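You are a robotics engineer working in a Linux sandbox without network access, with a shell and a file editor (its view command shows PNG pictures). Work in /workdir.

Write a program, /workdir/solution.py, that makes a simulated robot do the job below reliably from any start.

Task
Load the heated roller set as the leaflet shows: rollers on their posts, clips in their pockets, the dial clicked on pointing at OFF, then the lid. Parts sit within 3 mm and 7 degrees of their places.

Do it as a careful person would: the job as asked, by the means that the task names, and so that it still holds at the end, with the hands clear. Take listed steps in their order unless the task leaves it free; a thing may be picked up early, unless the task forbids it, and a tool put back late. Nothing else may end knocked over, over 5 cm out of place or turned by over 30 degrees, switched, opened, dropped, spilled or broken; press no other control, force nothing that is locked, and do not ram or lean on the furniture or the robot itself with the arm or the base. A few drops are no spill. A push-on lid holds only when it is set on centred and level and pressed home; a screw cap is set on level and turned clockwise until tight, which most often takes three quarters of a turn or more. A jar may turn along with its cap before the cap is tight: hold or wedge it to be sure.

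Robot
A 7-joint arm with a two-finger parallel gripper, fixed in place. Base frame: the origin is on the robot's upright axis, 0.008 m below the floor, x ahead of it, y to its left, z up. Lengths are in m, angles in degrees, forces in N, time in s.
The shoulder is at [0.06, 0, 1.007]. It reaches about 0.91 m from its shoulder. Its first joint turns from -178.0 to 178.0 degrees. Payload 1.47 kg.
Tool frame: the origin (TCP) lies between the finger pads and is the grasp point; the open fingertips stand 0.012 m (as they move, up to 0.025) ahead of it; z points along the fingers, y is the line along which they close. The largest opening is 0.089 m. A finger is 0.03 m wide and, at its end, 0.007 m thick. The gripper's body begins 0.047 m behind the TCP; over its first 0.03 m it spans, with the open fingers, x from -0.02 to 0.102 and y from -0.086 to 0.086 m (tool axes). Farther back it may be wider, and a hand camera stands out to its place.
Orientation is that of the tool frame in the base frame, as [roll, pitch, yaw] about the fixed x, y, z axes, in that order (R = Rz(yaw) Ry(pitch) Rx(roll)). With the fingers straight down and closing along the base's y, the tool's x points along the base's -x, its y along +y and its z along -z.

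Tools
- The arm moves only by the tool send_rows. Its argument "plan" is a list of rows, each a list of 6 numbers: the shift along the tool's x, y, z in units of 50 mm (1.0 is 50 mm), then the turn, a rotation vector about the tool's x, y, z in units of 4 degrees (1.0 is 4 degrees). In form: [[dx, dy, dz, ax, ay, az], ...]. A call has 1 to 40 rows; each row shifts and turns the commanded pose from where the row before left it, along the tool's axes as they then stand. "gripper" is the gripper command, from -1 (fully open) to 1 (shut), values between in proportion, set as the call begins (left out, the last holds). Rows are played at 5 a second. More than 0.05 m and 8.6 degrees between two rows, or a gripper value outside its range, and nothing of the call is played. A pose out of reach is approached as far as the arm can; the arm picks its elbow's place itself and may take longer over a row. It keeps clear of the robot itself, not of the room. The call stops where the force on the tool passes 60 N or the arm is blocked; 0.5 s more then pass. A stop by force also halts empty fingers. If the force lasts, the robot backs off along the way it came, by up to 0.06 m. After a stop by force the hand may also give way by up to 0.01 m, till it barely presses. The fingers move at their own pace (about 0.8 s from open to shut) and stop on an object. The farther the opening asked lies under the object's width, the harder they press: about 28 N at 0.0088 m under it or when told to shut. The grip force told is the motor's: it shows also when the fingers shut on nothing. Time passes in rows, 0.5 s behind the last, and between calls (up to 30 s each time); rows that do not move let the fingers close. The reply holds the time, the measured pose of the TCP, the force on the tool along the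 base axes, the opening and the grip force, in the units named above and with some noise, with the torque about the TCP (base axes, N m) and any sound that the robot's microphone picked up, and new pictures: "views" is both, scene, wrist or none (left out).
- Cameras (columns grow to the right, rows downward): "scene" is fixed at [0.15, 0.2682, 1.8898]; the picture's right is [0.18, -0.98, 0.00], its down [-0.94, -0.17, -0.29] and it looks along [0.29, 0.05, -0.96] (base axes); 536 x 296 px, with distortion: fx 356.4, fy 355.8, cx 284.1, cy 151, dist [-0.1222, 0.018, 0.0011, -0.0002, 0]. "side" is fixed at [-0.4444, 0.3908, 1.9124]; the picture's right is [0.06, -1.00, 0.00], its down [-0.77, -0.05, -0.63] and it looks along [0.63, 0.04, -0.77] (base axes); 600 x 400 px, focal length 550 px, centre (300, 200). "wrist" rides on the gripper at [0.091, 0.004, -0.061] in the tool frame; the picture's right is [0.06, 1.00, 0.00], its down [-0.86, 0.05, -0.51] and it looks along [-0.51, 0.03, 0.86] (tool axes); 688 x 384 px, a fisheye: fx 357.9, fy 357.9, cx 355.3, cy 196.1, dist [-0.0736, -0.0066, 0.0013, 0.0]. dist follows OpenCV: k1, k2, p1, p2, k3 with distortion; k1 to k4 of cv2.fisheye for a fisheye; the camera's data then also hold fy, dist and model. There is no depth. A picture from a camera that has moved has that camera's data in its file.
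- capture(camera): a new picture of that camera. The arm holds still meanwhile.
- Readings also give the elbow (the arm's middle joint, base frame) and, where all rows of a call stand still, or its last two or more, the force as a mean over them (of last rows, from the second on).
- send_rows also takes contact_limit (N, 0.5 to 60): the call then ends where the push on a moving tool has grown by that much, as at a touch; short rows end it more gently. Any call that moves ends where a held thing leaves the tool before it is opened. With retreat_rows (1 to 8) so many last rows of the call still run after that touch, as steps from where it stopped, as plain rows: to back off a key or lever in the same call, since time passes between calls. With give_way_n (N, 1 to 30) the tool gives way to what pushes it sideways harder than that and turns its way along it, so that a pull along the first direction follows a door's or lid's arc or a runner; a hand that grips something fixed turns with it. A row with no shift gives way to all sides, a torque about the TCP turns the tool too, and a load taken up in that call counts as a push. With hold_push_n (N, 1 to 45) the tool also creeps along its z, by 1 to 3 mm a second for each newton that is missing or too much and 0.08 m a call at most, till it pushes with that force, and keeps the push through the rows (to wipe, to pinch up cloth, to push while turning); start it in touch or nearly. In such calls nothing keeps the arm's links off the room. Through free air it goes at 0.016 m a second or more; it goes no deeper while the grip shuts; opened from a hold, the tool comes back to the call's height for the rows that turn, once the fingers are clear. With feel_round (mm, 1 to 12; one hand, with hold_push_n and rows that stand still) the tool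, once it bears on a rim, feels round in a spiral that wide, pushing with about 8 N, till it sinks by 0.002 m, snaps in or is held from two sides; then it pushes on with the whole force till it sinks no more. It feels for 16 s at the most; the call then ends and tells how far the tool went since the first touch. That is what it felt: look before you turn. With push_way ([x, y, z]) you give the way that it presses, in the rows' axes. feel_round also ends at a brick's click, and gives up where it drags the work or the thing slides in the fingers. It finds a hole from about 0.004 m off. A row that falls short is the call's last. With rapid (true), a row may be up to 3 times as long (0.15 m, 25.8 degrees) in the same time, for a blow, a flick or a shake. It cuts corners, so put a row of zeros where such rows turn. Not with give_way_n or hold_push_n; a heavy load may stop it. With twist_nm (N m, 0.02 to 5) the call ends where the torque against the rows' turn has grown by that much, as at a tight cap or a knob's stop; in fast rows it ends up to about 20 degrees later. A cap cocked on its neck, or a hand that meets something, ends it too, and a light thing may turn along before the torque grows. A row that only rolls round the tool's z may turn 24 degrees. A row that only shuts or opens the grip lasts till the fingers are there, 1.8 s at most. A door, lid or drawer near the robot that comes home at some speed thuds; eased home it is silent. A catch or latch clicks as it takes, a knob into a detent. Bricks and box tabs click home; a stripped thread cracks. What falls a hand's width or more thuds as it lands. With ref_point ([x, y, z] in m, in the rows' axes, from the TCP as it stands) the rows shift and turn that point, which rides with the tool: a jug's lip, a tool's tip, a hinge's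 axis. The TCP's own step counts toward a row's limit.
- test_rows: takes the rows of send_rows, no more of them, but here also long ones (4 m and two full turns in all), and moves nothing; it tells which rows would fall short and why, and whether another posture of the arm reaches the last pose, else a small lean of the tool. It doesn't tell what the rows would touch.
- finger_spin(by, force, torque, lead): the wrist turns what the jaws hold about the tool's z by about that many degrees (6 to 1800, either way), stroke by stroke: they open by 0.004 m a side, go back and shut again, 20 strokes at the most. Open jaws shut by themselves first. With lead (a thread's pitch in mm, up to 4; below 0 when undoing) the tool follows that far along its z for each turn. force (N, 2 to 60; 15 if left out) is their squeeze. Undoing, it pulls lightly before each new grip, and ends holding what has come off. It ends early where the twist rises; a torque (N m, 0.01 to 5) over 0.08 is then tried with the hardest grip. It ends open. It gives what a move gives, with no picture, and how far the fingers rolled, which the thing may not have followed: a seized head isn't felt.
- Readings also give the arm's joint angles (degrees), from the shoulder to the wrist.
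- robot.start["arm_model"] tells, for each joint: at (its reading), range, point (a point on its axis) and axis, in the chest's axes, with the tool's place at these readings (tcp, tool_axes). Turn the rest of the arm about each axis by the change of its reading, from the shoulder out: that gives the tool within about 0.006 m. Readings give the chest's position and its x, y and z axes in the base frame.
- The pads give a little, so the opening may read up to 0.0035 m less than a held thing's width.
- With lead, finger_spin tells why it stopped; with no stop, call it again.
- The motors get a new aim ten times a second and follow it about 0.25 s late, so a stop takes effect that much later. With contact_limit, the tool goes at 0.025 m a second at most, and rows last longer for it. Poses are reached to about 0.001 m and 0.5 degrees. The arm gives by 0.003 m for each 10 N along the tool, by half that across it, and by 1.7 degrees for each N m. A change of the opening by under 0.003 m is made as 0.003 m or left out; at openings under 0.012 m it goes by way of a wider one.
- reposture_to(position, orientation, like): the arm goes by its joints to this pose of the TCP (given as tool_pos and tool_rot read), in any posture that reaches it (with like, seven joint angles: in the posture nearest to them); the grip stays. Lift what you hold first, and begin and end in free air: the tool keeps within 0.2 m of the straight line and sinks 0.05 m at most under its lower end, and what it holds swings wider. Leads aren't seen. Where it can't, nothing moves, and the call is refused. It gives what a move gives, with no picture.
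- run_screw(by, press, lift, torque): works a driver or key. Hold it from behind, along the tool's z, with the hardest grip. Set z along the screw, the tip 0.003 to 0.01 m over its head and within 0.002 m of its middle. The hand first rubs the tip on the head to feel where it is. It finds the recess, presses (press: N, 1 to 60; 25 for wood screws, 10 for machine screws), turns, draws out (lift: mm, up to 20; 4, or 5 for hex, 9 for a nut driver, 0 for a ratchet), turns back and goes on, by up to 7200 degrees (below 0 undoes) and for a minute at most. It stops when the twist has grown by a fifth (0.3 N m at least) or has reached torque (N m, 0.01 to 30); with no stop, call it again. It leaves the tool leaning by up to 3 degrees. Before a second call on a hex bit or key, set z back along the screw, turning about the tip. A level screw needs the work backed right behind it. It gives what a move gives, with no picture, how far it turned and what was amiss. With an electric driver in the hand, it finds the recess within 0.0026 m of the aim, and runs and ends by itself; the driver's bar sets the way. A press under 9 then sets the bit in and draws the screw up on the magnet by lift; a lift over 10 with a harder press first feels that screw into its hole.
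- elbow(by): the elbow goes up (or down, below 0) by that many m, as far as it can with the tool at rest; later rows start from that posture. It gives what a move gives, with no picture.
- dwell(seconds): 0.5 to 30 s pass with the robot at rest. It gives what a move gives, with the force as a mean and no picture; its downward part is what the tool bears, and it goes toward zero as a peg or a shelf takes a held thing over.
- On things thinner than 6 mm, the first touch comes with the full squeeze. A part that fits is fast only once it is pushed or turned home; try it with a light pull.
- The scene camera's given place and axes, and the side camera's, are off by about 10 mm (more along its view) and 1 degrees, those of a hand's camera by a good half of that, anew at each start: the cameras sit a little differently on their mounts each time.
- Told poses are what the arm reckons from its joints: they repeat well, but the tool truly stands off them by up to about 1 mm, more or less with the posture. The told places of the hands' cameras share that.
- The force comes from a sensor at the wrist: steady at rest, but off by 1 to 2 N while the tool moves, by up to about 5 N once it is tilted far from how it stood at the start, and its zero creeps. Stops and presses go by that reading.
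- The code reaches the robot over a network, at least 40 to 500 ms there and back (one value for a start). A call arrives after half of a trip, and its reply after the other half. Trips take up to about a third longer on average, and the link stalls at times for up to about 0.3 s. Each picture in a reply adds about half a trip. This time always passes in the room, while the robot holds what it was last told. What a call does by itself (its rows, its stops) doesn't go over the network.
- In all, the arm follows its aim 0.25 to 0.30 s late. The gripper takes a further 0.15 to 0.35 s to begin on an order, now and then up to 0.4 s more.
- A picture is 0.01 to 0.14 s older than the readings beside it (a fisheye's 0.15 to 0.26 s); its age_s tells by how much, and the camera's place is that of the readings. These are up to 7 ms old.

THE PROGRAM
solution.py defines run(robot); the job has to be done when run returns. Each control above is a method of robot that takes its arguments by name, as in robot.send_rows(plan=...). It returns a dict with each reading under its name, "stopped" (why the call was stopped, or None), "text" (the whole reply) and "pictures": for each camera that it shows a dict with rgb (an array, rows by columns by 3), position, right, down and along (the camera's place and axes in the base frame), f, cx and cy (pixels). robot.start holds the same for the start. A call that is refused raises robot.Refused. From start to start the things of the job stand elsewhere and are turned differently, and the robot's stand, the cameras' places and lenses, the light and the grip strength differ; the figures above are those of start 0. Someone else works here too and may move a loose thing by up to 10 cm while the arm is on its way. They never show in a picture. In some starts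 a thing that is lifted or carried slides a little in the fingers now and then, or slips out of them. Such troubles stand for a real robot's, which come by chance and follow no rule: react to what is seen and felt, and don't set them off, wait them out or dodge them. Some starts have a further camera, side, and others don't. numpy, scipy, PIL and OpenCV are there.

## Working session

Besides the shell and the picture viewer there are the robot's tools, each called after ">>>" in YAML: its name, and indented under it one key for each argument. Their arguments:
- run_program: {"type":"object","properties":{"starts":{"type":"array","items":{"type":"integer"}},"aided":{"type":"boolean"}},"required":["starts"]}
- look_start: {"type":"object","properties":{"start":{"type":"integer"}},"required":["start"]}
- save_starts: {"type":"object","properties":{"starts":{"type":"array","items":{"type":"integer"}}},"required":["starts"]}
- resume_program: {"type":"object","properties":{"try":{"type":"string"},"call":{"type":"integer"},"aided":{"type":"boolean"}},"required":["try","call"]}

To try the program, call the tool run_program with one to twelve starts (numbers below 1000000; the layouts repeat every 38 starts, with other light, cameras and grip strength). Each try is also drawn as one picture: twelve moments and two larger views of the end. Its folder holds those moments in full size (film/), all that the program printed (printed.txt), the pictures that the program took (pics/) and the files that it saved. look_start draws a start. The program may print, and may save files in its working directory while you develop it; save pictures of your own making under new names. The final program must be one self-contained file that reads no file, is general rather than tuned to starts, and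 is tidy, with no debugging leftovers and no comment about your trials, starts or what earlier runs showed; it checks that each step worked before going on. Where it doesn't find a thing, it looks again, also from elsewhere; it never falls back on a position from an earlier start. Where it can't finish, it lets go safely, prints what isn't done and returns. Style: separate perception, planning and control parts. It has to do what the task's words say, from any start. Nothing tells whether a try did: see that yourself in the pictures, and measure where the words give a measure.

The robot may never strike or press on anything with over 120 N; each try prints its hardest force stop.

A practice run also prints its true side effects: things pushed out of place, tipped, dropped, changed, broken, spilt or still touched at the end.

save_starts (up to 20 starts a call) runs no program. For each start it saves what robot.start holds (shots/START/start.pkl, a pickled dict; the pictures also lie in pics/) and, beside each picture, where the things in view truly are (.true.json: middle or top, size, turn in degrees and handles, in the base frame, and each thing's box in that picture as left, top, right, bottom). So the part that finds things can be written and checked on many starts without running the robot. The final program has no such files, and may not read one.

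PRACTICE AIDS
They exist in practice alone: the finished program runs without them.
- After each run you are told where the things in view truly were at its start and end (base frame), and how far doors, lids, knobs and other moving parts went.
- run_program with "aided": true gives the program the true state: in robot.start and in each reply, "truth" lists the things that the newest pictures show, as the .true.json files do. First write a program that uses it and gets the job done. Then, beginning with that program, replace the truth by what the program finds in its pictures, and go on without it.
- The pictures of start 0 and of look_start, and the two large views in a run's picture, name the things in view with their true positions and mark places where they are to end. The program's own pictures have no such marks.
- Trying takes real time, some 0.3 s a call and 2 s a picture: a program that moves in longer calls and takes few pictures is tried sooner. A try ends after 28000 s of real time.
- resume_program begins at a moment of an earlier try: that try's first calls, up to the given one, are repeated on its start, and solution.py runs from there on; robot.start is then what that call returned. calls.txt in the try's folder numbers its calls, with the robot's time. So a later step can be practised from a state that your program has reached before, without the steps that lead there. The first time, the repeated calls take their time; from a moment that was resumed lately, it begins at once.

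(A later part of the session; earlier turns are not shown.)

```bash
cd /workdir && cat src/20_perception.py
```

```text
# ======================================================================================
# Perception
# ======================================================================================

# For each paint: the colour map that shows it, and whether it is lighter (1) or darker (-1)
# than other things of the same hue.
PAINTS = {"yellow": ("yellow", 0), "blue": ("blue", 0), "pink": ("pink", 0), "red": ("red", 0),
          "white": ("neutral", 1), "grey": ("neutral", 0), "black": ("neutral", -1),
          "tinted": ("any", -1), "reddish": ("reddish", 0)}
GLOW = 12.0


def tones(rgb):
    """Lightness, redness and yellowness as logarithms, so that light and cast only add."""
    r, g, b = np.moveaxis(np.log(rgb + GLOW), -1, 0)
    return (r + g + b) / 3, r - g, (r + g) / 2 - b


def smooth(image, sigma):
    return cv2.GaussianBlur(image, (0, 0), sigma)


def pick(image, pixels):
    """The image's values at pixel places of any array shape."""
    coordinates = [pixels[..., 1], pixels[..., 0]]
    return map_coordinates(image, coordinates, order=1, mode="nearest")


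def camera_pose(picture):
    axes = np.array([picture["right"], picture["down"], picture["along"]]).T
    return pose(Rotation.from_matrix(axes).as_matrix(), picture["position"])


class View:
    """One picture of the hand's fisheye camera."""

    def __init__(self, picture, tool, gap, mount_error, table_hue):
        self.rgb = np.asarray(picture["rgb"], np.float32)
        self.size = np.array(self.rgb.shape[1::-1])
        self.focal = np.array([picture["f"], picture.get("fy", picture["f"])])
        self.centre = np.array([picture["cx"], picture["cy"]])
        self.bend = np.append(np.asarray(picture["dist"], float)[3::-1], 1.0)
        self.told, self.tool = camera_pose(picture), tool
        self.pose = self.told @ mount_error
        self.finger_pieces = [apply(tool, piece) for piece in hand_pieces(gap)[:5]]
        self.fingers = Solids.around(self.finger_pieces).grown(MM)
        r, g, b = np.moveaxis(smooth(self.rgb, 0.6), -1, 0)
        self.channels = [(r + g + b) / 3, 1.6 * (r - g), 0.9 * ((r + g) / 2 - b)]
        self.set_table_hue(table_hue)

    @property
    def eye(self):
        return self.pose[:3, 3]

    def project(self, points, camera=None):
        local = apply(inverse(self.pose if camera is None else camera), points)
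        angle = np.minimum(np.arctan2(length(local[..., :2]), local[..., 2]), 1.7)
        bent = angle * np.polyval(self.bend, angle ** 2)
        return unit(local[..., :2]) * bent[..., None] * self.focal + self.centre

    def on_level(self, pixels, level):
        """Where the rays through these pixels meet a level plane."""
        flat = (np.asarray(pixels) - self.centre) / self.focal
        angles = np.linspace(0, 1.5, 300)
        angle = np.interp(length(flat), angles * np.polyval(self.bend, angles ** 2), angles)
        local = np.concatenate([unit(flat) * np.sin(angle)[..., None], np.cos(angle)[..., None]], -1)
        rays = local @ self.pose[:3, :3].T
        return self.eye + rays * ((level - self.eye[2]) / np.minimum(rays[..., 2:], -0.02))

    def colours(self, pixels):
        return np.stack([pick(channel, pixels) for channel in self.channels], axis=-1)

    def pixels_per_metre(self, points):
        return self.focal[0] / length(points - self.eye)

    def frames(self, pixels, margin=3):
        return (((pixels > margin) & (pixels < self.size - 1 - margin)).all(axis=-1)
                & (length((pixels - self.centre) / self.focal) < 0.93))

    def shows(self, points, blockers=None):
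        """Which points are in the picture and not behind the fingers or the given bodies."""
        free = self.frames(self.project(points))
        for solids in (self.fingers, blockers):
            if solids is not None and free.any():
                free[free] = solids.entries(self.eye, points[free]).min(axis=1) > 0.99
        return free

    def set_table_hue(self, hue):
        """Makes the colour maps. Colours count relative to the table, which undoes the cast."""
        light, red, yellow = tones(smooth(self.rgb, 0.9))
        hues = np.stack([red, yellow], axis=-1)[::4, ::4][light[::4, ::4] > 4.4]
        if hue is None:
            greener = hues[hues[:, 0] <= np.quantile(hues[:, 0], 0.4)] if len(hues) else [(0, 0)]
            hue = np.median(greener, axis=0)
        for _ in range(3):
            alike = hues[length(hues - hue) < 0.035]
            hue = np.median(alike, axis=0) if len(alike) > 1200 else hue
        self.table_hue = hue
        red, yellow = red - hue[0], yellow - hue[1]
        table = 1 - ramp(np.hypot(red, 0.6 * yellow), 0.028, 0.052)
        weights = cv2.resize(table * (light > 4.2), None, fx=0.25, fy=0.25) + 1e-6
        small = cv2.resize(light, None, fx=0.25, fy=0.25)
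        usual = (small * weights).sum() / weights.sum()
        level = (smooth(small * weights, 5) + 0.01 * usual) / (smooth(weights, 5) + 0.01)
        light = light - cv2.resize(level, tuple(self.size))
        table *= 1 - ramp(light, 0.18, 0.3)
        neutral = (1 - table) * (1 - ramp(np.hypot(red - 0.05, 0.7 * yellow), 0.13, 0.19))
        lit = ramp(light, -1.5, -1.1)
        self.redness = red
        self.maps = {
            "table": table * ramp(light, -0.9, -0.6),
            "neutral": neutral,
            "pale": neutral * ramp(light, -0.5, -0.3),
            "dark": neutral * ramp(-light, 0.0, 0.2),
            "reddish": ramp(red - cv2.blur(red, (15, 15)), 0.02, 0.12),
            "any": np.ones_like(light),
            "yellow": ramp(yellow - 0.8 * np.abs(red - 0.08), 0.12, 0.26) * lit,
            "blue": ramp(-0.6 * red - 0.8 * yellow, 0.11, 0.2) * ramp(-red, 0, 0.05) * lit,
            "pink": ramp(red - 0.6 * np.abs(yellow - 0.03), 0.15, 0.23) * lit,
            "red": ramp(red + 0.7 * yellow, 0.42, 0.85) * ramp(red - 0.5 * yellow, 0.05, 0.25),
        }

    def silhouette(self, corner_sets, place=np.eye(4), grow=0):
        """The pixels that convex pieces cover, widened (or narrowed, below 0) by some pixels."""
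        mask = np.zeros(self.size[::-1], np.uint8)
        for corners in corner_sets:
            local = apply(inverse(self.pose) @ place, corners)
            ahead, behind = local[local[:, 2] >= 0.01], local[local[:, 2] < 0.01]
            if len(ahead):
                cuts = [a + (b - a) * (a[2] - 0.01) / (a[2] - b[2]) for a in ahead for b in behind]
                local = np.vstack([ahead, *cuts])
                rim = cv2.convexHull((local[:, :2] / local[:, 2:]).astype(np.float32))[:, 0]
                rim = unit(np.insert(rim, 2, 1, axis=1))
                rim = np.linspace(rim, np.roll(rim, -1, axis=0), 12, axis=1).reshape(-1, 3)
                cv2.fillPoly(mask, [self.project(rim, np.eye(4)).round().astype(np.int32)], 1)
        return (cv2.dilate if grow > 0 else cv2.erode)(mask, round_kernel(2 * abs(grow) + 1)) > 0


class Probes:
    """Short search lines across a shape's expected outline, and the edges found on them."""

    STEP = 0.5

    def __init__(self, views, shape, place, blockers, most=500):
        chosen = []
        for view in views:
            index = shape.outline(apply(inverse(place), view.eye))
            index = index[view.shows(apply(place, shape.points[index]), blockers)]
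            chosen.append(index[np.linspace(0, len(index) - 1, min(most, len(index))).astype(int)])
        index = np.concatenate(chosen)
        self.views, self.owners = views, np.repeat(range(len(views)), list(map(len, chosen)))
        self.paints, self.is_mark = shape.paints[index], shape.is_mark[index]
        self.own_points = shape.points[index]
        self.points = apply(place, self.own_points)
        self.pixels, along, out = (self.by_view(View.project, apply(place, self.own_points + 1e-4 * d))
                                   for d in (0, shape.tangents[index], shape.outward[index]))
        self.normals = unit((along - self.pixels)[:, ::-1] * (1, -1))
        self.normals *= np.sign((self.normals * (out - self.pixels)).sum(axis=1))[:, None]

    def by_view(self, function, values, rows=True):
        """Applies a function of a view to those of the lines' values that belong to that view."""
        return np.concatenate([function(view, values[(self.owners == number) & rows])
                               for number, view in enumerate(self.views)])

    def shifts(self, motion):
        """How many pixels each outline point moves along its line under a motion."""
        moved = self.by_view(View.project, apply(motion, self.points))
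        return ((moved - self.pixels) * self.normals).sum(axis=1)

    def scan(self, reach, lenience=0.0):
        """Rates each place within `reach` pixels for being the edge of the right paint.
        `lenience` is what an edge of the wrong colour still counts."""
        half = int(np.ceil(reach / self.STEP)) + 4
        self.offsets = np.arange(-half, half + 1) * self.STEP
        lines = self.pixels[:, None] + self.normals[:, None] * self.offsets[:, None]
        values = np.moveaxis(self.by_view(View.colours, lines), -1, 0)
        slopes = gaussian_filter1d(values, 1.4, axis=2, order=1) / self.STEP
        self.slope = np.linalg.norm(slopes, axis=0)
        self.rating = ramp(self.slope / (values[0] + 30), 0.008, 0.03)
        self.rating *= (self.slope / (maximum_filter1d(self.slope, 7, axis=1) + 1e-6)) ** 2
        for paint in set(self.paints):
            rows, (name, lighter) = self.paints == paint, PAINTS[paint]
            match = self.by_view(lambda view, pixels: pick(view.maps[name], pixels), lines, rows)
            inside, outside = np.roll(match, 3, axis=1), np.roll(match, -5, axis=1)
            by_light = 0.35 + 0.35 * np.sign(-lighter * slopes[0][rows])
            fitting = ramp(inside, 0, 0.7) * np.maximum(1 - outside, by_light)
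            self.rating[rows] *= lenience + (1 - lenience) * fitting
        self.rating[:, :3] = self.rating[:, -5:] = 0

    def edges(self):
        """Each line's best nearby edge: its offset in pixels and its rating."""
        left, right = np.roll(self.slope, 1, axis=1), np.roll(self.slope, -1, axis=1)
        peaks = self.rating * ((self.slope >= left) & (self.slope > right))
        best = (peaks / (1 + (self.offsets / 2.5) ** 2)).argmax(axis=1)
        at = np.arange(len(best)), best
        curve = np.minimum(left[at] - 2 * self.slope[at] + right[at], -1e-6)
        finer = np.clip((left[at] - right[at]) / (2 * curve), -0.5, 0.5)
        return self.offsets[best] + finer * self.STEP, peaks[at]


@dataclass
class Freedom:
    """The ways a pose may be off: rows of (shift in mm, turn in degrees) in a frame, as ranges."""
    frame: np.ndarray
    ways: np.ndarray

    @classmethod
    def of(cls, frame, **ranges):
        names = ("x", "y", "z", "roll", "pitch", "yaw")
        return cls(frame, np.array([np.eye(6)[names.index(n)] * r for n, r in ranges.items() if r]))

    def motion(self, shares):
        return self.frame @ small_motion(shares @ self.ways) @ inverse(self.frame)


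@dataclass
class Fit:
    """A pose, and the share of the outline that the pictures bear out."""
    pose: np.ndarray
    support: float = 0.0
    probes: Probes = None


def fit_shape(views, shape, guess, freedom, blockers=None, lenience=0.0):
    """Moves a shape within its freedom until its outline lies on the pictures' edges."""
    count = len(freedom.ways)
    shares = np.zeros(count)

    def probe(most):
        motion = freedom.motion(shares)
        probes = Probes(views, shape, motion @ guess, blockers, most)
        rates = [probes.shifts(freedom.motion(shares + 0.01 * e) @ inverse(motion)) / 0.01
                 for e in np.eye(count)]
        return probes, np.array(rates).T

    extent = np.ones(count)
    for _ in range(4):
        probes, rates = probe(130)
        if len(rates) < 12:
            return Fit(guess)
        travel = np.sqrt((rates ** 2).mean(axis=0)) * extent
        stride = 1.0
        while np.prod(2 * np.floor(travel / stride) + 1) > 4000:
            stride *= 1.15
        steps = np.floor(travel / stride).astype(int)
        axes = [np.arange(-n, n + 1) / max(n, 1) * e for n, e in zip(steps, extent)]
        trials = np.stack(np.meshgrid(*axes), axis=-1).reshape(-1, count)
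        moves = trials @ rates.T
        probes.scan(min(np.abs(moves).max(), 70) + 2, lenience)
        width = 2 * int(stride) + 1
        rating = gaussian_filter1d(maximum_filter1d(probes.rating, width, axis=1), stride, axis=1)
        columns = np.rint((moves - probes.offsets[0]) / Probes.STEP).astype(int)
        scores = rating[np.arange(len(rates)), np.clip(columns, 0, rating.shape[1] - 1)].mean(axis=1)
        shares += trials[np.argmax(scores - 0.01 * ((shares + trials) ** 2).sum(axis=1))]
        if stride < 1.4:
            break
        extent = np.minimum(extent, 1.5 * extent / np.maximum(steps, 1))
    for _ in range(3):
        probes, rates = probe(500)
        if len(rates) < 12:
            return Fit(guess)
        probes.scan(3, lenience)
        offsets, ratings = probes.edges()
        change = np.zeros(count)
        for spread in (2.0, 1.0, 0.7, 0.7):
            weights = ratings / (1 + ((offsets - rates @ change) / spread) ** 2)
            change = np.linalg.solve(rates.T @ (rates * weights[:, None]) + 6.0 * np.eye(count),
                                     rates.T @ (weights * offsets) - 6.0 * shares)
        shares += change
    near = 0.7 + 0.25 * MM * probes.by_view(View.pixels_per_metre, probes.points)
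    hits = ramp(ratings, 0.05, 0.3) * (1 - ramp(np.abs(offsets - rates @ change), near, 2 * near))
    return Fit(freedom.motion(shares) @ guess, hits.mean(), probes)


class Grid:
    """A square of level cells around a point."""

    CELL = 0.004

    def __init__(self, middle, half):
        self.corner = middle[:2] - half
        steps = np.arange(0, 2 * half, self.CELL)
        self.places = self.corner + np.stack(np.meshgrid(steps, steps), axis=-1)

    def cells(self, points):
        return (points[..., :2] - self.corner) / self.CELL

    def lay(self, view, image, level):
        """A map over a picture, laid on the grid at a height (0 outside the picture)."""
        pixels = view.project(np.insert(self.places, 2, level, axis=-1))
        return pick(smooth(image.astype(np.float32), 1.2), pixels) * view.frames(pixels)

    def sweep(self, layers, yaws=range(0, 360, 4), allowed=True):
        """The level pose at which patterns of samples, each on its own map, sum highest."""
        margin = int(max(length(samples).max() for _, samples in layers) / self.CELL) + 2
        planes = [np.pad(plane.astype(np.float32), margin) / len(samples) for plane, samples in layers]
        size, best = len(self.places), (-np.inf, None)
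        for yaw in yaws:
            total = np.full((size, size), np.where(allowed, 0, -1000), np.float32)
            for plane, (_, samples) in zip(planes, layers):
                for i, j, _ in np.rint(samples @ turn(Z, yaw).T / self.CELL).astype(int) + margin:
                    total += plane[j:j + size, i:i + size]
            cell = np.unravel_index(total.argmax(), total.shape)
            if total[cell] > best[0]:
                best = total[cell], pose(turn(Z, yaw), (*self.places[cell], 0))
        return best[1]


def round_kernel(size):
    return cv2.getStructuringElement(cv2.MORPH_ELLIPSE, (size, size))


def patches(mask, least):
    """The pixel places of each connected patch of at least that many pixels, largest first."""
    _, labels, stats, _ = cv2.connectedComponentsWithStats(mask.astype(np.uint8))
    numbers = [n for n in np.argsort(-stats[:, 4]) if n and stats[n, 4] >= least]
    return [np.argwhere(labels == n)[:, ::-1] for n in numbers[:30]]


def opened(mask, size):
    return cv2.morphologyEx(mask.astype(np.uint8), cv2.MORPH_OPEN, round_kernel(size)) > 0


def find_heater(view, kit, table, loaded=(), blockers=None, held=(), near=None):
    """Searches a picture for the heater by its rings and by the rollers already on it.
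    `held` are bodies in the fingers; `near` is a pose that it cannot be far from."""
    grid = Grid(view.on_level(view.centre, table) if near is None else near[:3, 3], 0.36)
    open_view = ~view.silhouette([*view.finger_pieces, *held], grow=4)

    @functools.cache
    def plane(name, height, spread):
        votes = (2 * ramp(smooth(view.maps[name], 1.0), 0.05, 0.45) - 1) * open_view
        return smooth(cv2.dilate(grid.lay(view, votes, table + height * kit.mm), round_kernel(spread)), 1)

    layers = [(plane("neutral", DECK, 1), box(range(-120, 121, 30), (-80,), (0,)) * kit.mm)] * 2
    for (name, size), (number, x) in itertools.product(ROLLER_RADII.items(), enumerate(POST_COLUMNS)):
        full = (name, number) in loaded
        layers.append((plane(ROLLER_PAINTS[name], DECK + ROLLER_HEIGHT * full, 5),
                       disc(size * (0.7 if full else 1.0), 0, (x, POST_ROWS[name]), 6) * kit.mm))
    limits = () if near is None else (heading(near[:3, 0]) + np.arange(-32, 33, 4),
                                      length(grid.places - near[:2, 3]) < 0.12)
    place, shape = shifted(grid.sweep(layers, *limits), table * Z), kit.heater(loaded)
    deck = shifted(place, DECK * kit.mm * Z)
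    wide = Freedom.of(deck, x=14, y=14, z=35 * (near is None), yaw=5)
    rough = fit_shape([view], shape, place, wide, blockers)
    if near is not None:
        return rough
    freedom = Freedom.of(deck, x=5, y=5, z=8, roll=2, pitch=2, yaw=2)
    return fit_shape([view], shape, rough.pose, freedom, blockers)


def map_table(views, heater):
    """From the places that any view shows as bare table: the table's outline, and the corners
    of the leaflet on its stand (None where it is not found)."""
    level, wide, near = heater[2, 3], Grid(heater[:3, 3], 1.0), Grid(heater[:3, 3], 0.7)

    def bare(grid):
        seen = np.max([grid.lay(view, view.maps["table"], level + 0.004) for view in views], axis=0)
        under = grid.cells(apply(heater, oblong(0.15, 0.11, 0, (0, 0))))
        return cv2.fillConvexPoly(seen.astype(np.float32), under.round().astype(np.int32), 1.0)

    pieces = [wide.places[p[:, 1], p[:, 0]] for p in patches(opened(bare(wide) > 0.6, 7), 1500)]
    top = np.vstack([p for p in pieces if length(p - heater[:2, 3]).min() < 0.25])
    outline = np.insert(cv2.convexHull(top.astype(np.float32))[:, 0].astype(float), 2, level, axis=1)

    free, across = bare(near), np.linspace(-0.17, 0.17, 12)
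    front = near.sweep([(1 - free, box(across, (0.015, 0.05, 0.13), (0,))),
                        (free, box(across, (-0.012,), (0,))),
                        (free / 2, box((-0.27, -0.25, 0.25, 0.27), (0.02, 0.06, 0.1), (0,)))])

    def profile(xs, ys):
        samples = apply(front, box(xs, ys, (0,))).reshape(len(xs), len(ys), 3)
        return pick(free, near.cells(samples))

    edge = profile(across, np.linspace(-0.03, 0.03, 31)).mean(axis=1) * 0.06 - 0.03
    slope = np.median((edge[6:] - edge[:6]) / (across[6:] - across[:6]))
    front = front @ pose(turn(Z, heading([1, slope])), (0, np.median(edge - slope * across), level))
    steps = np.arange(0.1, 0.34, 0.002)
    left, right = (side * (0.1 + 0.002 * (1 - profile(side * steps, (0.015, 0.03))).min(axis=1).sum())
                   for side in (-1, 1))
    if profile(across, (0.02, 0.06)).mean() > 0.3 or not 0.3 < right - left < 0.6:
        return outline, None
    return outline, apply(front, prism((left, right), np.array(LEAFLET_SECTION) * (right - left)))


def calibrate(fits, heater):
    """From several views of the heater: the camera's error on its mount, the heater's pose
    and its size relative to the model that was fitted."""
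    samples = []
    for fit in fits:
        offsets, ratings = fit.probes.edges()
        good = (ratings > 0.3) & (np.abs(offsets) < 1.5) & (fit.probes.paints != "black")
        found = fit.probes.pixels + fit.probes.normals * offsets[:, None]
        samples.append((fit.probes.views[0], fit.probes.own_points[good], found[good],
                        fit.probes.normals[good]))

    def unpack(x):
        return small_motion(x[:6]), heater @ small_motion([*x[6:9], 0, 0, x[9]]), 1 + x[10] / 100

    def misses(x):
        mount, place, size = unpack(x)
        pixels = [((view.project(apply(place, points * size), view.told @ mount) - found)
                   * normals).sum(axis=1) for view, points, found, normals in samples]
        return np.concatenate(pixels + [x[:3] / 10, x[3:6]])

    solution = least_squares(misses, np.zeros(11), loss="soft_l1", f_scale=0.7)
    return (*unpack(solution.x), float(np.median(np.abs(solution.fun))))
```

```bash
cd /workdir && cat src/25_world.py
```

```text
@dataclass(eq=False)
class Part:
    """`seen_from`: the camera's distance when the pose was measured (0: seen from all sides)."""
    kind: Kind
    pose: np.ndarray
    seen_from: float = 1.0
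    seat: int = None

    @property
    def middle(self):
        return apply(self.pose, self.kind.middle)

    @property
    def upright(self):
        return self.pose[2, 2] > 0.97

    @property
    def bodies(self):
        return [apply(self.pose, corners) for corners in self.kind.hull]

    def distance(self, point):
        return self.kind.bulk.at(self.pose).distance(point[None])[0]


def is_sure(kind, fit):
    return fit.support > {"clip": 0.5, "dial": 0.55, "lid": 0.55}.get(kind.name, 0.65)


def best_fit(fits):
    return max(fits, key=lambda fit: fit.support)


def long_way(places):
    """The heading along which some places spread most."""
    return heading(np.linalg.eigh(np.cov(places[:, :2].T))[1][:, 1])


def inside_by(outline, point):
    return cv2.pointPolygonTest(outline[:, :2].astype(np.float32), tuple(map(float, point[:2])), True)


def fit_pointer(view, kind, place, blockers):
    """Turns the dial's pose about its axis to where the red pointer shows."""
    yaws, along = np.arange(0, 360, 5), np.linspace(0.3, 0.85, 8) * kind.girth
    spokes = np.array([np.outer(along, toward(yaw)) for yaw in yaws]) + kind.height * Z
    redness = pick(view.redness, view.project(apply(place, spokes))).mean(axis=1)
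    place = place @ pose(turn(Z, yaws[gaussian_filter1d(redness, 1, mode="wrap").argmax()]))
    fit = fit_shape([view], kind.shape, place, Freedom.of(place, x=1, y=1, yaw=10), blockers)
    fit.support *= 0.5 + 0.5 * ramp(redness.max() - np.median(redness), 0.03, 0.08)
    return fit


def fit_tilt(views, kind, place, blockers):
    """Refines the lid's pose, first sideways and then in height and tilt."""
    fit = Fit(place)
    for ranges in (dict(x=6, y=6), dict(x=1.5, y=1.5, z=4, roll=2, pitch=1.2, yaw=0.8)):
        fit = fit_shape(views, kind.shape, fit.pose, Freedom.of(fit.pose, **ranges), blockers, 0.3)
    return fit


def right_way_up(views, kind, place, blockers):
    """A round part's pose, turned over if the views put its red mark at the other end."""
    total = 0.0
    for view, end in itertools.product(views, (1, -1)):
        face = np.vstack([disc(size, kind.height * (end > 0), sides=16) for size in (0.002, 0.006)])
        face = apply(place, face)
        facing_share = end * unit(view.eye - face[0]) @ place[:3, 2]
        if facing_share > 0.2 and view.shows(face, blockers).mean() > 0.8:
            total += end * facing_share * (pick(view.maps["red"], view.project(face)).max() - 0.2)
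    return kind.flipped(place) if total < 0 else place


class Sighting:
    """Finds the parts that stand on the table in one picture."""

    def __init__(self, view, kit, table, worktop, known):
        """`known`: the corners of convex bodies that are in the picture and are no loose parts."""
        self.view, self.kit, self.table, self.worktop = view, kit, table, worktop
        self.blockers = Solids.around(known)
        self.hidden = view.silhouette(known + view.finger_pieces, grow=3)
        self.hidden |= ~view.frames(np.stack(np.meshgrid(*map(np.arange, view.size)), axis=-1))
        self.unexplained = view.silhouette([worktop], grow=-2) & ~self.hidden

    def explain(self, part):
        self.unexplained &= ~self.view.silhouette(part.bodies, grow=3)
        if part.kind.name != "lid":
            self.blockers = Solids.joined([self.blockers, part.kind.bulk.at(part.pose)])

    def share_shown(self, kind, place):
        """How much of a part is in sight; of the big lid, half is as good as all."""
        points = apply(place, kind.skin[::len(kind.skin) // 40 + 1])
        return self.view.shows(points, self.blockers).mean() * (2 if kind.name == "lid" else 1)

    def filling(self, kind, place):
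        """Which share of what is in sight of a part has its colour."""
        view, points = self.view, apply(place, kind.core)
        pixels = view.project(points[view.shows(points, self.blockers)])
        match = np.maximum(*(pick(view.maps[name], pixels) for name in (PAINTS[kind.paint][0], "red")))
        return match.sum() / max(len(match), 3)

    def fit(self, kind, guess, spread=8.0, swivel=18.0):
        """Fits a resting part near a guess. The support tells how sure the finding is."""
        view, round_on_end = self.view, kind.is_round and abs(guess[2, 2]) > 0.9
        freedom = Freedom.of(pose(position=apply(guess, kind.middle)), x=spread, y=spread,
                             yaw=0 if round_on_end else swivel)
        fit = fit_shape([view], kind.shape, guess, freedom, self.blockers)
        if fit.support < 0.3 or self.share_shown(kind, fit.pose) < 0.5:
            return Fit(guess)
        if kind.name == "dial" and guess[2, 2] > 0.9:
            fit = fit_pointer(view, kind, fit.pose, self.blockers)
        elif kind.name in ROLLER_RADII and length(guess[:3, 3] - view.eye) < 0.25:
            fit.pose = right_way_up([view], kind, fit.pose, self.blockers)
        fit.support *= ramp(self.filling(kind, fit.pose), 0.2, 0.65)
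        fit.support *= ramp(inside_by(self.worktop, apply(fit.pose, kind.middle)), -0.004, 0)
        return fit

    def fit_patch(self, kind, pixels):
        """The best fit of an upright part to a patch of pixels."""
        places, fits = self.view.on_level(pixels, self.table + kind.height / 2), []
        for yaw in long_way(places) + np.arange(0, 1 if kind.is_round else 180, 30):
            fits.append(self.fit(kind, kind.resting(turn(Z, yaw), places.mean(axis=0), self.table), 12.0))
            covered = self.view.silhouette(kind.hull, fits[-1].pose, 1)
            fits[-1].support *= 0.7 + 0.3 * covered[pixels[:, 1], pixels[:, 0]].mean()
        return best_fit(fits)

    def spot(self, pixels):
        return self.view.on_level(pixels.mean(axis=0), self.table + 0.02)

    def leftovers(self, name, least=250, most=9000):
        """Unexplained patches of a colour whose area on the table (in square mm) is in range."""
        for pixels in patches(opened((self.view.maps[name] > 0.5) & self.unexplained, 5), 40):
            area = len(pixels) / (self.view.pixels_per_metre(self.spot(pixels)) * MM) ** 2
            if length(self.spot(pixels) - self.view.eye) < 0.7 and least < area < most:
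                yield pixels

    def lids(self):
        kind = self.kit.kinds["lid"]
        for pixels in self.leftovers("dark", 800):
            places = self.view.on_level(pixels, self.table + (HANDLE_TOP - 9) * self.kit.mm)
            guess = kind.resting(turn(Z, long_way(places)), places.mean(axis=0), self.table)
            yield kind, self.fit(kind, guess, 8.0, 8.0)

    def dotted_rollers(self):
        view = self.view
        dots = [p.mean(axis=0) for p in patches((view.maps["red"] > 0.45) & ~self.hidden, 3)]
        tops = [view.on_level(dot, self.table + ROLLER_HEIGHT * self.kit.mm) for dot in dots]
        for top in sorted(tops, key=lambda top: length(top - view.eye)):
            around = view.project(top + disc(0.008, 0, sides=8))
            for kind in (self.kit.kinds[name] for name in ROLLER_RADII):
                if (pick(view.maps[kind.paint], around).mean() > 0.5
                        and self.blockers.distance(top[None] - 0.01 * Z)[0] > 0.004):
                    yield kind, self.fit(kind, kind.resting(np.eye(3), top, self.table), 5.0)

    def patch_parts(self, name, kinds):
        for pixels in self.leftovers(name):
            yield max(((kind, self.fit_patch(kind, pixels)) for kind in kinds),
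                      key=lambda pair: pair[1].support)

    def new_parts(self, wanted, mirages):
        """Upright parts of the wanted kinds that nothing explains yet."""
        kinds = [self.kit.kinds[name] for name in ORDER if name in wanted]
        pale = [kind for kind in kinds if kind.name in ("clip", "dial")]
        sources = [self.dotted_rollers()] + [self.lids()] * ("lid" in wanted)
        sources += [self.patch_parts(k.paint, [k]) for k in kinds if k.name in ROLLER_RADII]
        sources += [self.patch_parts("neutral", pale) for _ in range(2 * bool(pale))]
        for kind, fit in itertools.chain(*sources):
            part = Part(kind, fit.pose, length(fit.pose[:3, 3] - self.view.eye))
            if any(m.kind is kind and length(m.middle - part.middle) < 0.03 for m in mirages):
                fit.support -= 0.25
            if is_sure(kind, fit) and self.blockers.distance(part.middle[None])[0] > 0.006:
                trace("new", kind.name, part.middle, fit.support)
                self.explain(part)
                yield part


class Inspection:
    """Finds a part that lies any way up, from close views of one place from several sides."""

    CELL = 0.004

    def __init__(self, views, middle, half, table, known):
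        """`known`: the corners of all other bodies, the heater's case first."""
        self.views, self.table, self.known = views, table, Solids.around(known)
        self.over_case = [view.silhouette(known[:1], grow=2) for view in views]
        steps, heights = np.arange(-half, half, self.CELL), np.arange(0.002, 0.17, self.CELL)
        self.cells = (np.stack(np.meshgrid(steps, steps, heights, indexing="ij"), axis=-1)
                      + (*middle[:2], table))

    def votes(self, kind):
        """For each cell, how far the views show the kind's colour there (1) or not (below 0)."""
        name, matches = PAINTS[kind.paint][0], []
        for view, over_case in zip(self.views, self.over_case):
            colour = np.where(over_case & (name == "neutral"), view.maps["pale"], view.maps[name])
            colour = cv2.morphologyEx(colour, cv2.MORPH_CLOSE, round_kernel(15))
            pixels = view.project(self.cells)
            matches.append(pick(colour, pixels) * view.frames(pixels))
        matches = np.array(matches).reshape(len(self.views), -1)
        likely = ((matches > 0.5).sum(axis=0) > 1).reshape(self.cells.shape[:3])
        index = np.flatnonzero(binary_dilation(likely, iterations=3))
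        votes = np.full(likely.size, -1.0)
        for some in np.array_split(index, len(index) // 3000 + 1) if len(index) else []:
            points = self.cells.reshape(-1, 3)[some]
            shown = np.array([view.shows(points, self.known) for view in self.views])
            vote = (shown * (2.5 * matches[:, some] - 1.5)).sum(axis=0) / (shown.sum(axis=0) + 1)
            votes[some] = np.where(self.known.distance(points) > 0, np.maximum(vote, -1), -1)
        return votes.reshape(likely.shape)

    def guesses(self, kind, count=12):
        """The poses, each turned another way, that best fill the cells of the kind's colour."""
        votes = self.votes(kind)
        spots = self.cells.reshape(-1, 3)[np.argsort(-gaussian_filter(votes, 1.5), axis=None)[:250]]
        step, found = 15 if kind.is_round else 30, []
        for tilt in range(0, 181, step):
            on_end = tilt in (0, 180)
            for side, half in itertools.product(range(0, 1 if kind.is_round or on_end else 180, step),
                                                (0,) if on_end else (0, 180)):
                yaws = half + np.arange(0, 1 if kind.is_round and on_end else 180, 15)
                rotations = np.array([turn(Z, yaw) @ turn(toward(side), tilt) for yaw in yaws])
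                points = spots[:, None, None] + (kind.core - kind.middle) @ rotations.transpose(0, 2, 1)
                cells = np.moveaxis((points - self.cells[0, 0, 0]) / self.CELL, -1, 0)
                scores = map_coordinates(votes, cells, order=0, mode="grid-constant", cval=-1).mean(axis=2)
                i, j = np.unravel_index(scores.argmax(), scores.shape)
                found.append((scores.max() + 0.1 * (tilt % 90 == side % 90 == 0),
                              pose(rotations[j], spots[i] - rotations[j] @ kind.middle)))
        found.sort(key=lambda pair: -pair[0])
        return [place for score, place in found[:count] if score > 0]

    def settled(self, kind, fit):
        """The fit laid flat on the table, if it is nearly so."""
        rotation, middle = fit.pose[:3, :3], apply(fit.pose, kind.middle)
        up = max((rotation @ up for up in kind.rests_toward(rotation[2])), key=lambda up: up[2])
        place = kind.resting(swing(up, Z) @ rotation, middle, self.table)
        if angle_between(up, Z) > 10 or length(apply(place, kind.middle) - middle) > 0.005:
            return fit
        freedom = Freedom.of(pose(position=middle), x=3, y=3, yaw=6)
        flat = fit_shape(self.views, kind.shape, place, freedom, self.known, 0.15)
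        flat.support += 0.08
        return best_fit([fit, flat])

    def find(self, kind):
        fits = [Fit(np.eye(4))]
        for guess in self.guesses(kind):
            freedom = Freedom.of(guess @ pose(position=kind.middle), x=5, y=5, z=5, roll=15, pitch=15,
                                 yaw=0 if kind.is_round else 15)
            fits.append(self.settled(kind, fit_shape(self.views, kind.shape, guess, freedom, self.known, 0.15)))
        fit = best_fit(fits)
        if kind.is_round and fit.support:
            fit.pose = right_way_up(self.views, kind, fit.pose, self.known)
        return fit


class World:
    """What the pictures so far tell about the table and the things on it."""

    def __init__(self):
        self.mount_error, self.table_hue = np.eye(4), None
        self.kit, self.table = Kit(0.975), ARM_FOOT
        self.heater = self.leaflet = self.leaflet_skin = self.worktop = None
        self.parts, self.hints, self.mirages = [], [], []

    @property
    def seated(self):
        return [part for part in self.parts if part.seat is not None]

    @property
    def loaded(self):
        return [(part.kind.name, part.seat) for part in self.seated]

    @property
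    def deck(self):
        return apply(self.heater, DECK * self.kit.mm * Z)

    def loose(self, name=None):
        return [p for p in self.parts if p.seat is None and name in (None, p.kind.name)]

    def free_seats(self, name):
        return [n for n in range(len(self.kit.kinds[name].seats)) if (name, n) not in self.loaded]

    def missing(self):
        return [name for name in ORDER if len(self.loose(name)) < len(self.free_seats(name))]

    def forget(self, *parts):
        self.parts = [part for part in self.parts if part not in parts]

    def refute(self, *parts):
        """Forgets parts that are not as they seemed; one picture will hardly bring them back."""
        self.forget(*parts)
        self.mirages += parts

    def view(self, picture, tool, gap):
        return View(picture, tool, gap, self.mount_error, self.table_hue)

    def fixed_bodies(self):
        bodies = [apply(self.heater, c) for c in self.kit.heater().corners] + [self.leaflet]
        return bodies + [body for part in self.seated for body in part.bodies]

    def obstacles(self, but=()):
        """Points on the surfaces of all things that stand on the table."""
        return np.vstack([apply(self.heater, self.kit.heater_skin), self.leaflet_skin]
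                         + [apply(p.pose, p.kind.skin) for p in self.parts if p not in but])

    def screens(self, held=None, but=None):
        """The bodies of the parts that may hide something."""
        bodies = [part.bodies[-1] for part in self.parts + [held] if part not in (None, but)]
        return Solids.around(bodies + [self.leaflet])

    def measure(self, fits):
        """Takes the camera's mounting, the table's height and the set's size from heater views."""
        if len(fits) < 4:
            raise Setback("the heater did not show well enough")
        start = pose(turn(Z, heading(fits[0].pose[:3, 0])), fits[0].pose[:3, 3])
        mount_error, heater, size, miss = calibrate(fits, start)
        if miss > 0.7 or not 0.8 < size < 1.2:
            raise Setback("the views of the heater do not agree")
        self.mount_error, self.heater, self.table = mount_error, heater, heater[2, 3]
        self.kit = Kit(self.kit.scale * size)

    def chart(self, views):
        """Finds the table's outline and the leaflet. Returns whether the leaflet was found."""
        for view in views:
            view.pose = view.told @ self.mount_error
        self.worktop, self.leaflet = map_table(views, self.heater)
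        if self.leaflet is not None:
            self.leaflet_skin = skin([self.leaflet], 0.015)
            self.leaflet_skin += 0.008 * unit(self.leaflet_skin - self.leaflet.mean(axis=0))
        return self.leaflet is not None

    def move_heater(self, fitted, anchor):
        """Adopts a fitted heater pose, made level about a point of the heater."""
        rotation = turn(Z, heading(fitted[:3, 0]))
        heater = pose(rotation, (*(apply(fitted, anchor) - rotation @ anchor)[:2], self.table))
        for part in self.seated:
            part.pose = heater @ inverse(self.heater) @ part.pose
        self.heater = heater

    def follow_heater(self, view, anchor, held=None):
        """Measures the heater anew, most exactly at `anchor`. Returns the fitted pose or None."""
        shape, screens = self.kit.heater(self.loaded), self.screens(held)

        def refined(guess):
            for ranges in (dict(x=7, y=7, yaw=3), dict(x=1.5, y=1.5, z=2, roll=0.3, pitch=0.3, yaw=0.7)):
                freedom = Freedom.of(guess @ pose(position=anchor), **ranges)
                result = fit_shape([view], shape, guess, freedom, screens)
                guess = result.pose
            return result

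        fit = refined(self.heater)
        if fit.support < 0.65:
            found = find_heater(view, self.kit, self.table, self.loaded, screens,
                                held.bodies[-1:] if held else (), self.heater)
            fit = best_fit([fit, refined(found.pose)])
        trace("heater", view, fit, self.heater)
        if fit.support < 0.5:
            return None
        self.move_heater(fit.pose, anchor)
        return fit.pose

    def recheck(self, sighting):
        """Measures the known loose parts anew. Returns those that show, and those that should."""
        view, shown, doubtful = sighting.view, [], []
        for part in sorted(self.loose(), key=lambda p: length(p.middle - view.eye)):
            distance = length(part.middle - view.eye)
            if distance < 0.7 and sighting.share_shown(part.kind, part.pose) > 0.6:
                fit = sighting.fit(part.kind, part.pose)
                if part.seen_from == 1.0:
                    trace("pick", view, fit, part.pose)
                if not is_sure(part.kind, fit):
                    doubtful.append(part)
                    continue
                if distance < 1.2 * part.seen_from or length(fit.pose[:3, 3] - part.pose[:3, 3]) > 0.006:
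                    part.pose, part.seen_from = fit.pose, distance
                shown.append(part)
            sighting.explain(part)
        self.forget(*(part for part in doubtful if length(part.middle - view.eye) < 0.55
                      and sighting.filling(part.kind, part.pose) < 0.3))
        return shown, doubtful

    def sighting(self, view):
        return Sighting(view, self.kit, self.table, self.worktop, self.fixed_bodies())

    def notice(self, view):
        """Brings the loose parts up to date with a picture and returns those that it shows.
        Places where something has the colour of a missing part are added to the hints."""
        sighting = self.sighting(view)
        shown, doubtful = self.recheck(sighting)
        for new in sighting.new_parts(self.missing() + [p.kind.name for p in doubtful], self.mirages):
            rivals = [p for p in self.loose()
                      if p.distance(new.middle) < 0.008 or p.kind.name == new.kind.name == "lid"]
            if all(p in doubtful and (p.kind is new.kind or new.seen_from < p.seen_from) for p in rivals):
                self.forget(*rivals, *(p for p in self.loose() if new.distance(p.middle) < 0))
                self.parts.append(new)
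                shown.append(new)
        for colour in {PAINTS[self.kit.kinds[name].paint][0] for name in self.missing()}:
            self.hints += [sighting.spot(pixels) for pixels in sighting.leftovers(colour, 200, 6000)]
        return shown

    def locate(self, views, middle, half):
        """Takes stock within `half` of a point: finds the parts there, however they lie."""
        shown = [part for view in views for part in self.recheck(self.sighting(view))[0]]
        self.forget(*(part for part in self.loose() if part.kind.name != "lid" and shown.count(part) < 2
                      and length((part.middle - middle)[:2]) < half - 0.03))
        for view in views:
            self.adopt_seated(view, middle, half)
        if self.missing() == ["lid"] and not self.loose():
            self.locate_lid(views)
        for _ in range(4):
            known = self.fixed_bodies() + [body for part in self.loose() for body in part.bodies]
            inspection = Inspection(views, middle, half, self.table, known)
            kinds = [self.kit.kinds[name] for name in self.missing() if name != "lid"]
            kind, fit = max(((kind, inspection.find(kind)) for kind in kinds),
                            key=lambda pair: pair[1].support, default=(None, Fit(None)))
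            if kind:
                trace("locate", kind.name, apply(fit.pose, kind.middle), fit.pose[2, :3], fit.support)
            if fit.support < 0.62:
                return
            self.parts.append(Part(kind, fit.pose, 0.0, self.seat_of(kind, fit.pose)))

    def locate_lid(self, views):
        """Finds the lid where it lies on the heater, whether it is seated or not."""
        kind = self.kit.kinds["lid"]
        guess = shifted(self.heater @ kind.seats[0], 0.006 * Z)
        freedom = Freedom.of(guess @ pose(position=kind.middle), x=18, y=18, z=8, roll=7, pitch=4, yaw=7)
        fit = fit_tilt(views, kind, fit_shape(views, kind.shape, guess, freedom).pose, self.screens())
        trace("locate", kind.name, apply(fit.pose, kind.middle), fit.pose[2, :3], fit.support)
        if is_sure(kind, fit):
            self.parts.append(Part(kind, fit.pose, 0.0, self.seat_of(kind, fit.pose)))

    def adopt_seated(self, view, middle, half):
        """Finds missing parts that sit in seats near a point which were thought to be free."""
        for kind in (self.kit.kinds[name] for name in self.missing()):
            for seat in self.free_seats(kind.name):
                part = Part(kind, self.heater @ kind.seats[seat], seat=seat)
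                if length((part.middle - middle)[:2]) < half and self.fit_seated(view, part, part.pose):
                    self.parts.append(part)

    def confirm_seated(self, view, parts):
        """Those of some seated parts that a picture shows sitting well."""
        anchor = apply(inverse(self.heater), np.mean([part.middle for part in parts], axis=0))
        fitted = self.follow_heater(view, anchor)
        return [part for part in parts if fitted is not None
                and self.fit_seated(view, part, fitted @ inverse(self.heater) @ part.pose)]

    def seat_of(self, kind, place):
        """The number of the free seat that a part in this pose sits in, or None."""
        for seat in self.free_seats(kind.name):
            if sits_well(kind, inverse(self.heater @ kind.seats[seat]) @ place):
                return seat
        return None

    def fit_held(self, view, held):
        """Where the held part truly is between the fingers, or None if it does not show."""
        shape, screens = held.kind.shape, self.screens()
        frame, roll = view.tool @ pose(position=0.014 * Z), 4 * (held.kind.name == "clip")
        freedom = Freedom.of(frame, x=3, y=2, z=3, pitch=3, roll=roll)
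        fit = fit_shape([view], shape, held.pose, freedom, screens, 0.5)
        trace("held", view, fit, held.pose)
        if fit.support < 0.9:
            wide = Freedom.of(frame, x=8, z=8, pitch=20, roll=3 * roll)
            rough = [fit_shape([view], shape, shifted(held.pose, -drop * Z), wide, screens, 0.5)
                     for drop in (0, 0.007, 0.014)]
            slid = best_fit(fit_shape([view], shape, r.pose, freedom, screens, 0.5) for r in rough)
            trace("slid", view, slid, held.pose)
            fit = slid if slid.support > fit.support + 0.06 else fit
        if fit.support < 0.78:
            return None
        if held.kind.name == "dial" and held.upright:
            pointed = fit_pointer(view, held.kind, fit.pose, screens)
            trace("pointed", view, pointed, fit.pose)
            fit = pointed if is_sure(held.kind, pointed) else fit
        return fit.pose

    def fit_seated(self, view, part, place):
        """Whether a picture shows the part sitting well at its place on the heater."""
        kind = part.kind
        case = Solids(self.kit.heater().solids.planes[:2]).at(self.heater)
        screens = Solids.joined([self.screens(but=part), case])
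        freedom = Freedom.of(place, x=7, y=7, yaw=0 if kind.is_round else 8)
        fit = fit_shape([view], kind.shape, place, freedom, screens, 0.3)
        if kind.name == "dial":
            fit = fit_pointer(view, kind, fit.pose, screens)
        elif kind.name == "lid":
            fit = fit_tilt([view], kind, fit.pose, screens)
        trace("seated", view, fit, place)
        return fit.support > 0.7 and sits_well(kind, inverse(place) @ fit.pose)


def sits_well(kind, offset):
    """Whether a part whose pose in the frame of its seat is `offset` counts as seated."""
    spin = min(abs(wrap(heading(offset[:3, 0]) - spin)) for spin in kind.spins)
    shift = apply(offset, kind.middle) - kind.middle
    tilt = angle_between(offset[:3, 2], Z)
    return (length(shift[:2]) < 0.0028 and abs(shift[2]) < 0.004 and tilt < (0.6 if kind.name == "lid" else 6)
            and (spin < 4 or kind.name in ROLLER_RADII))
```

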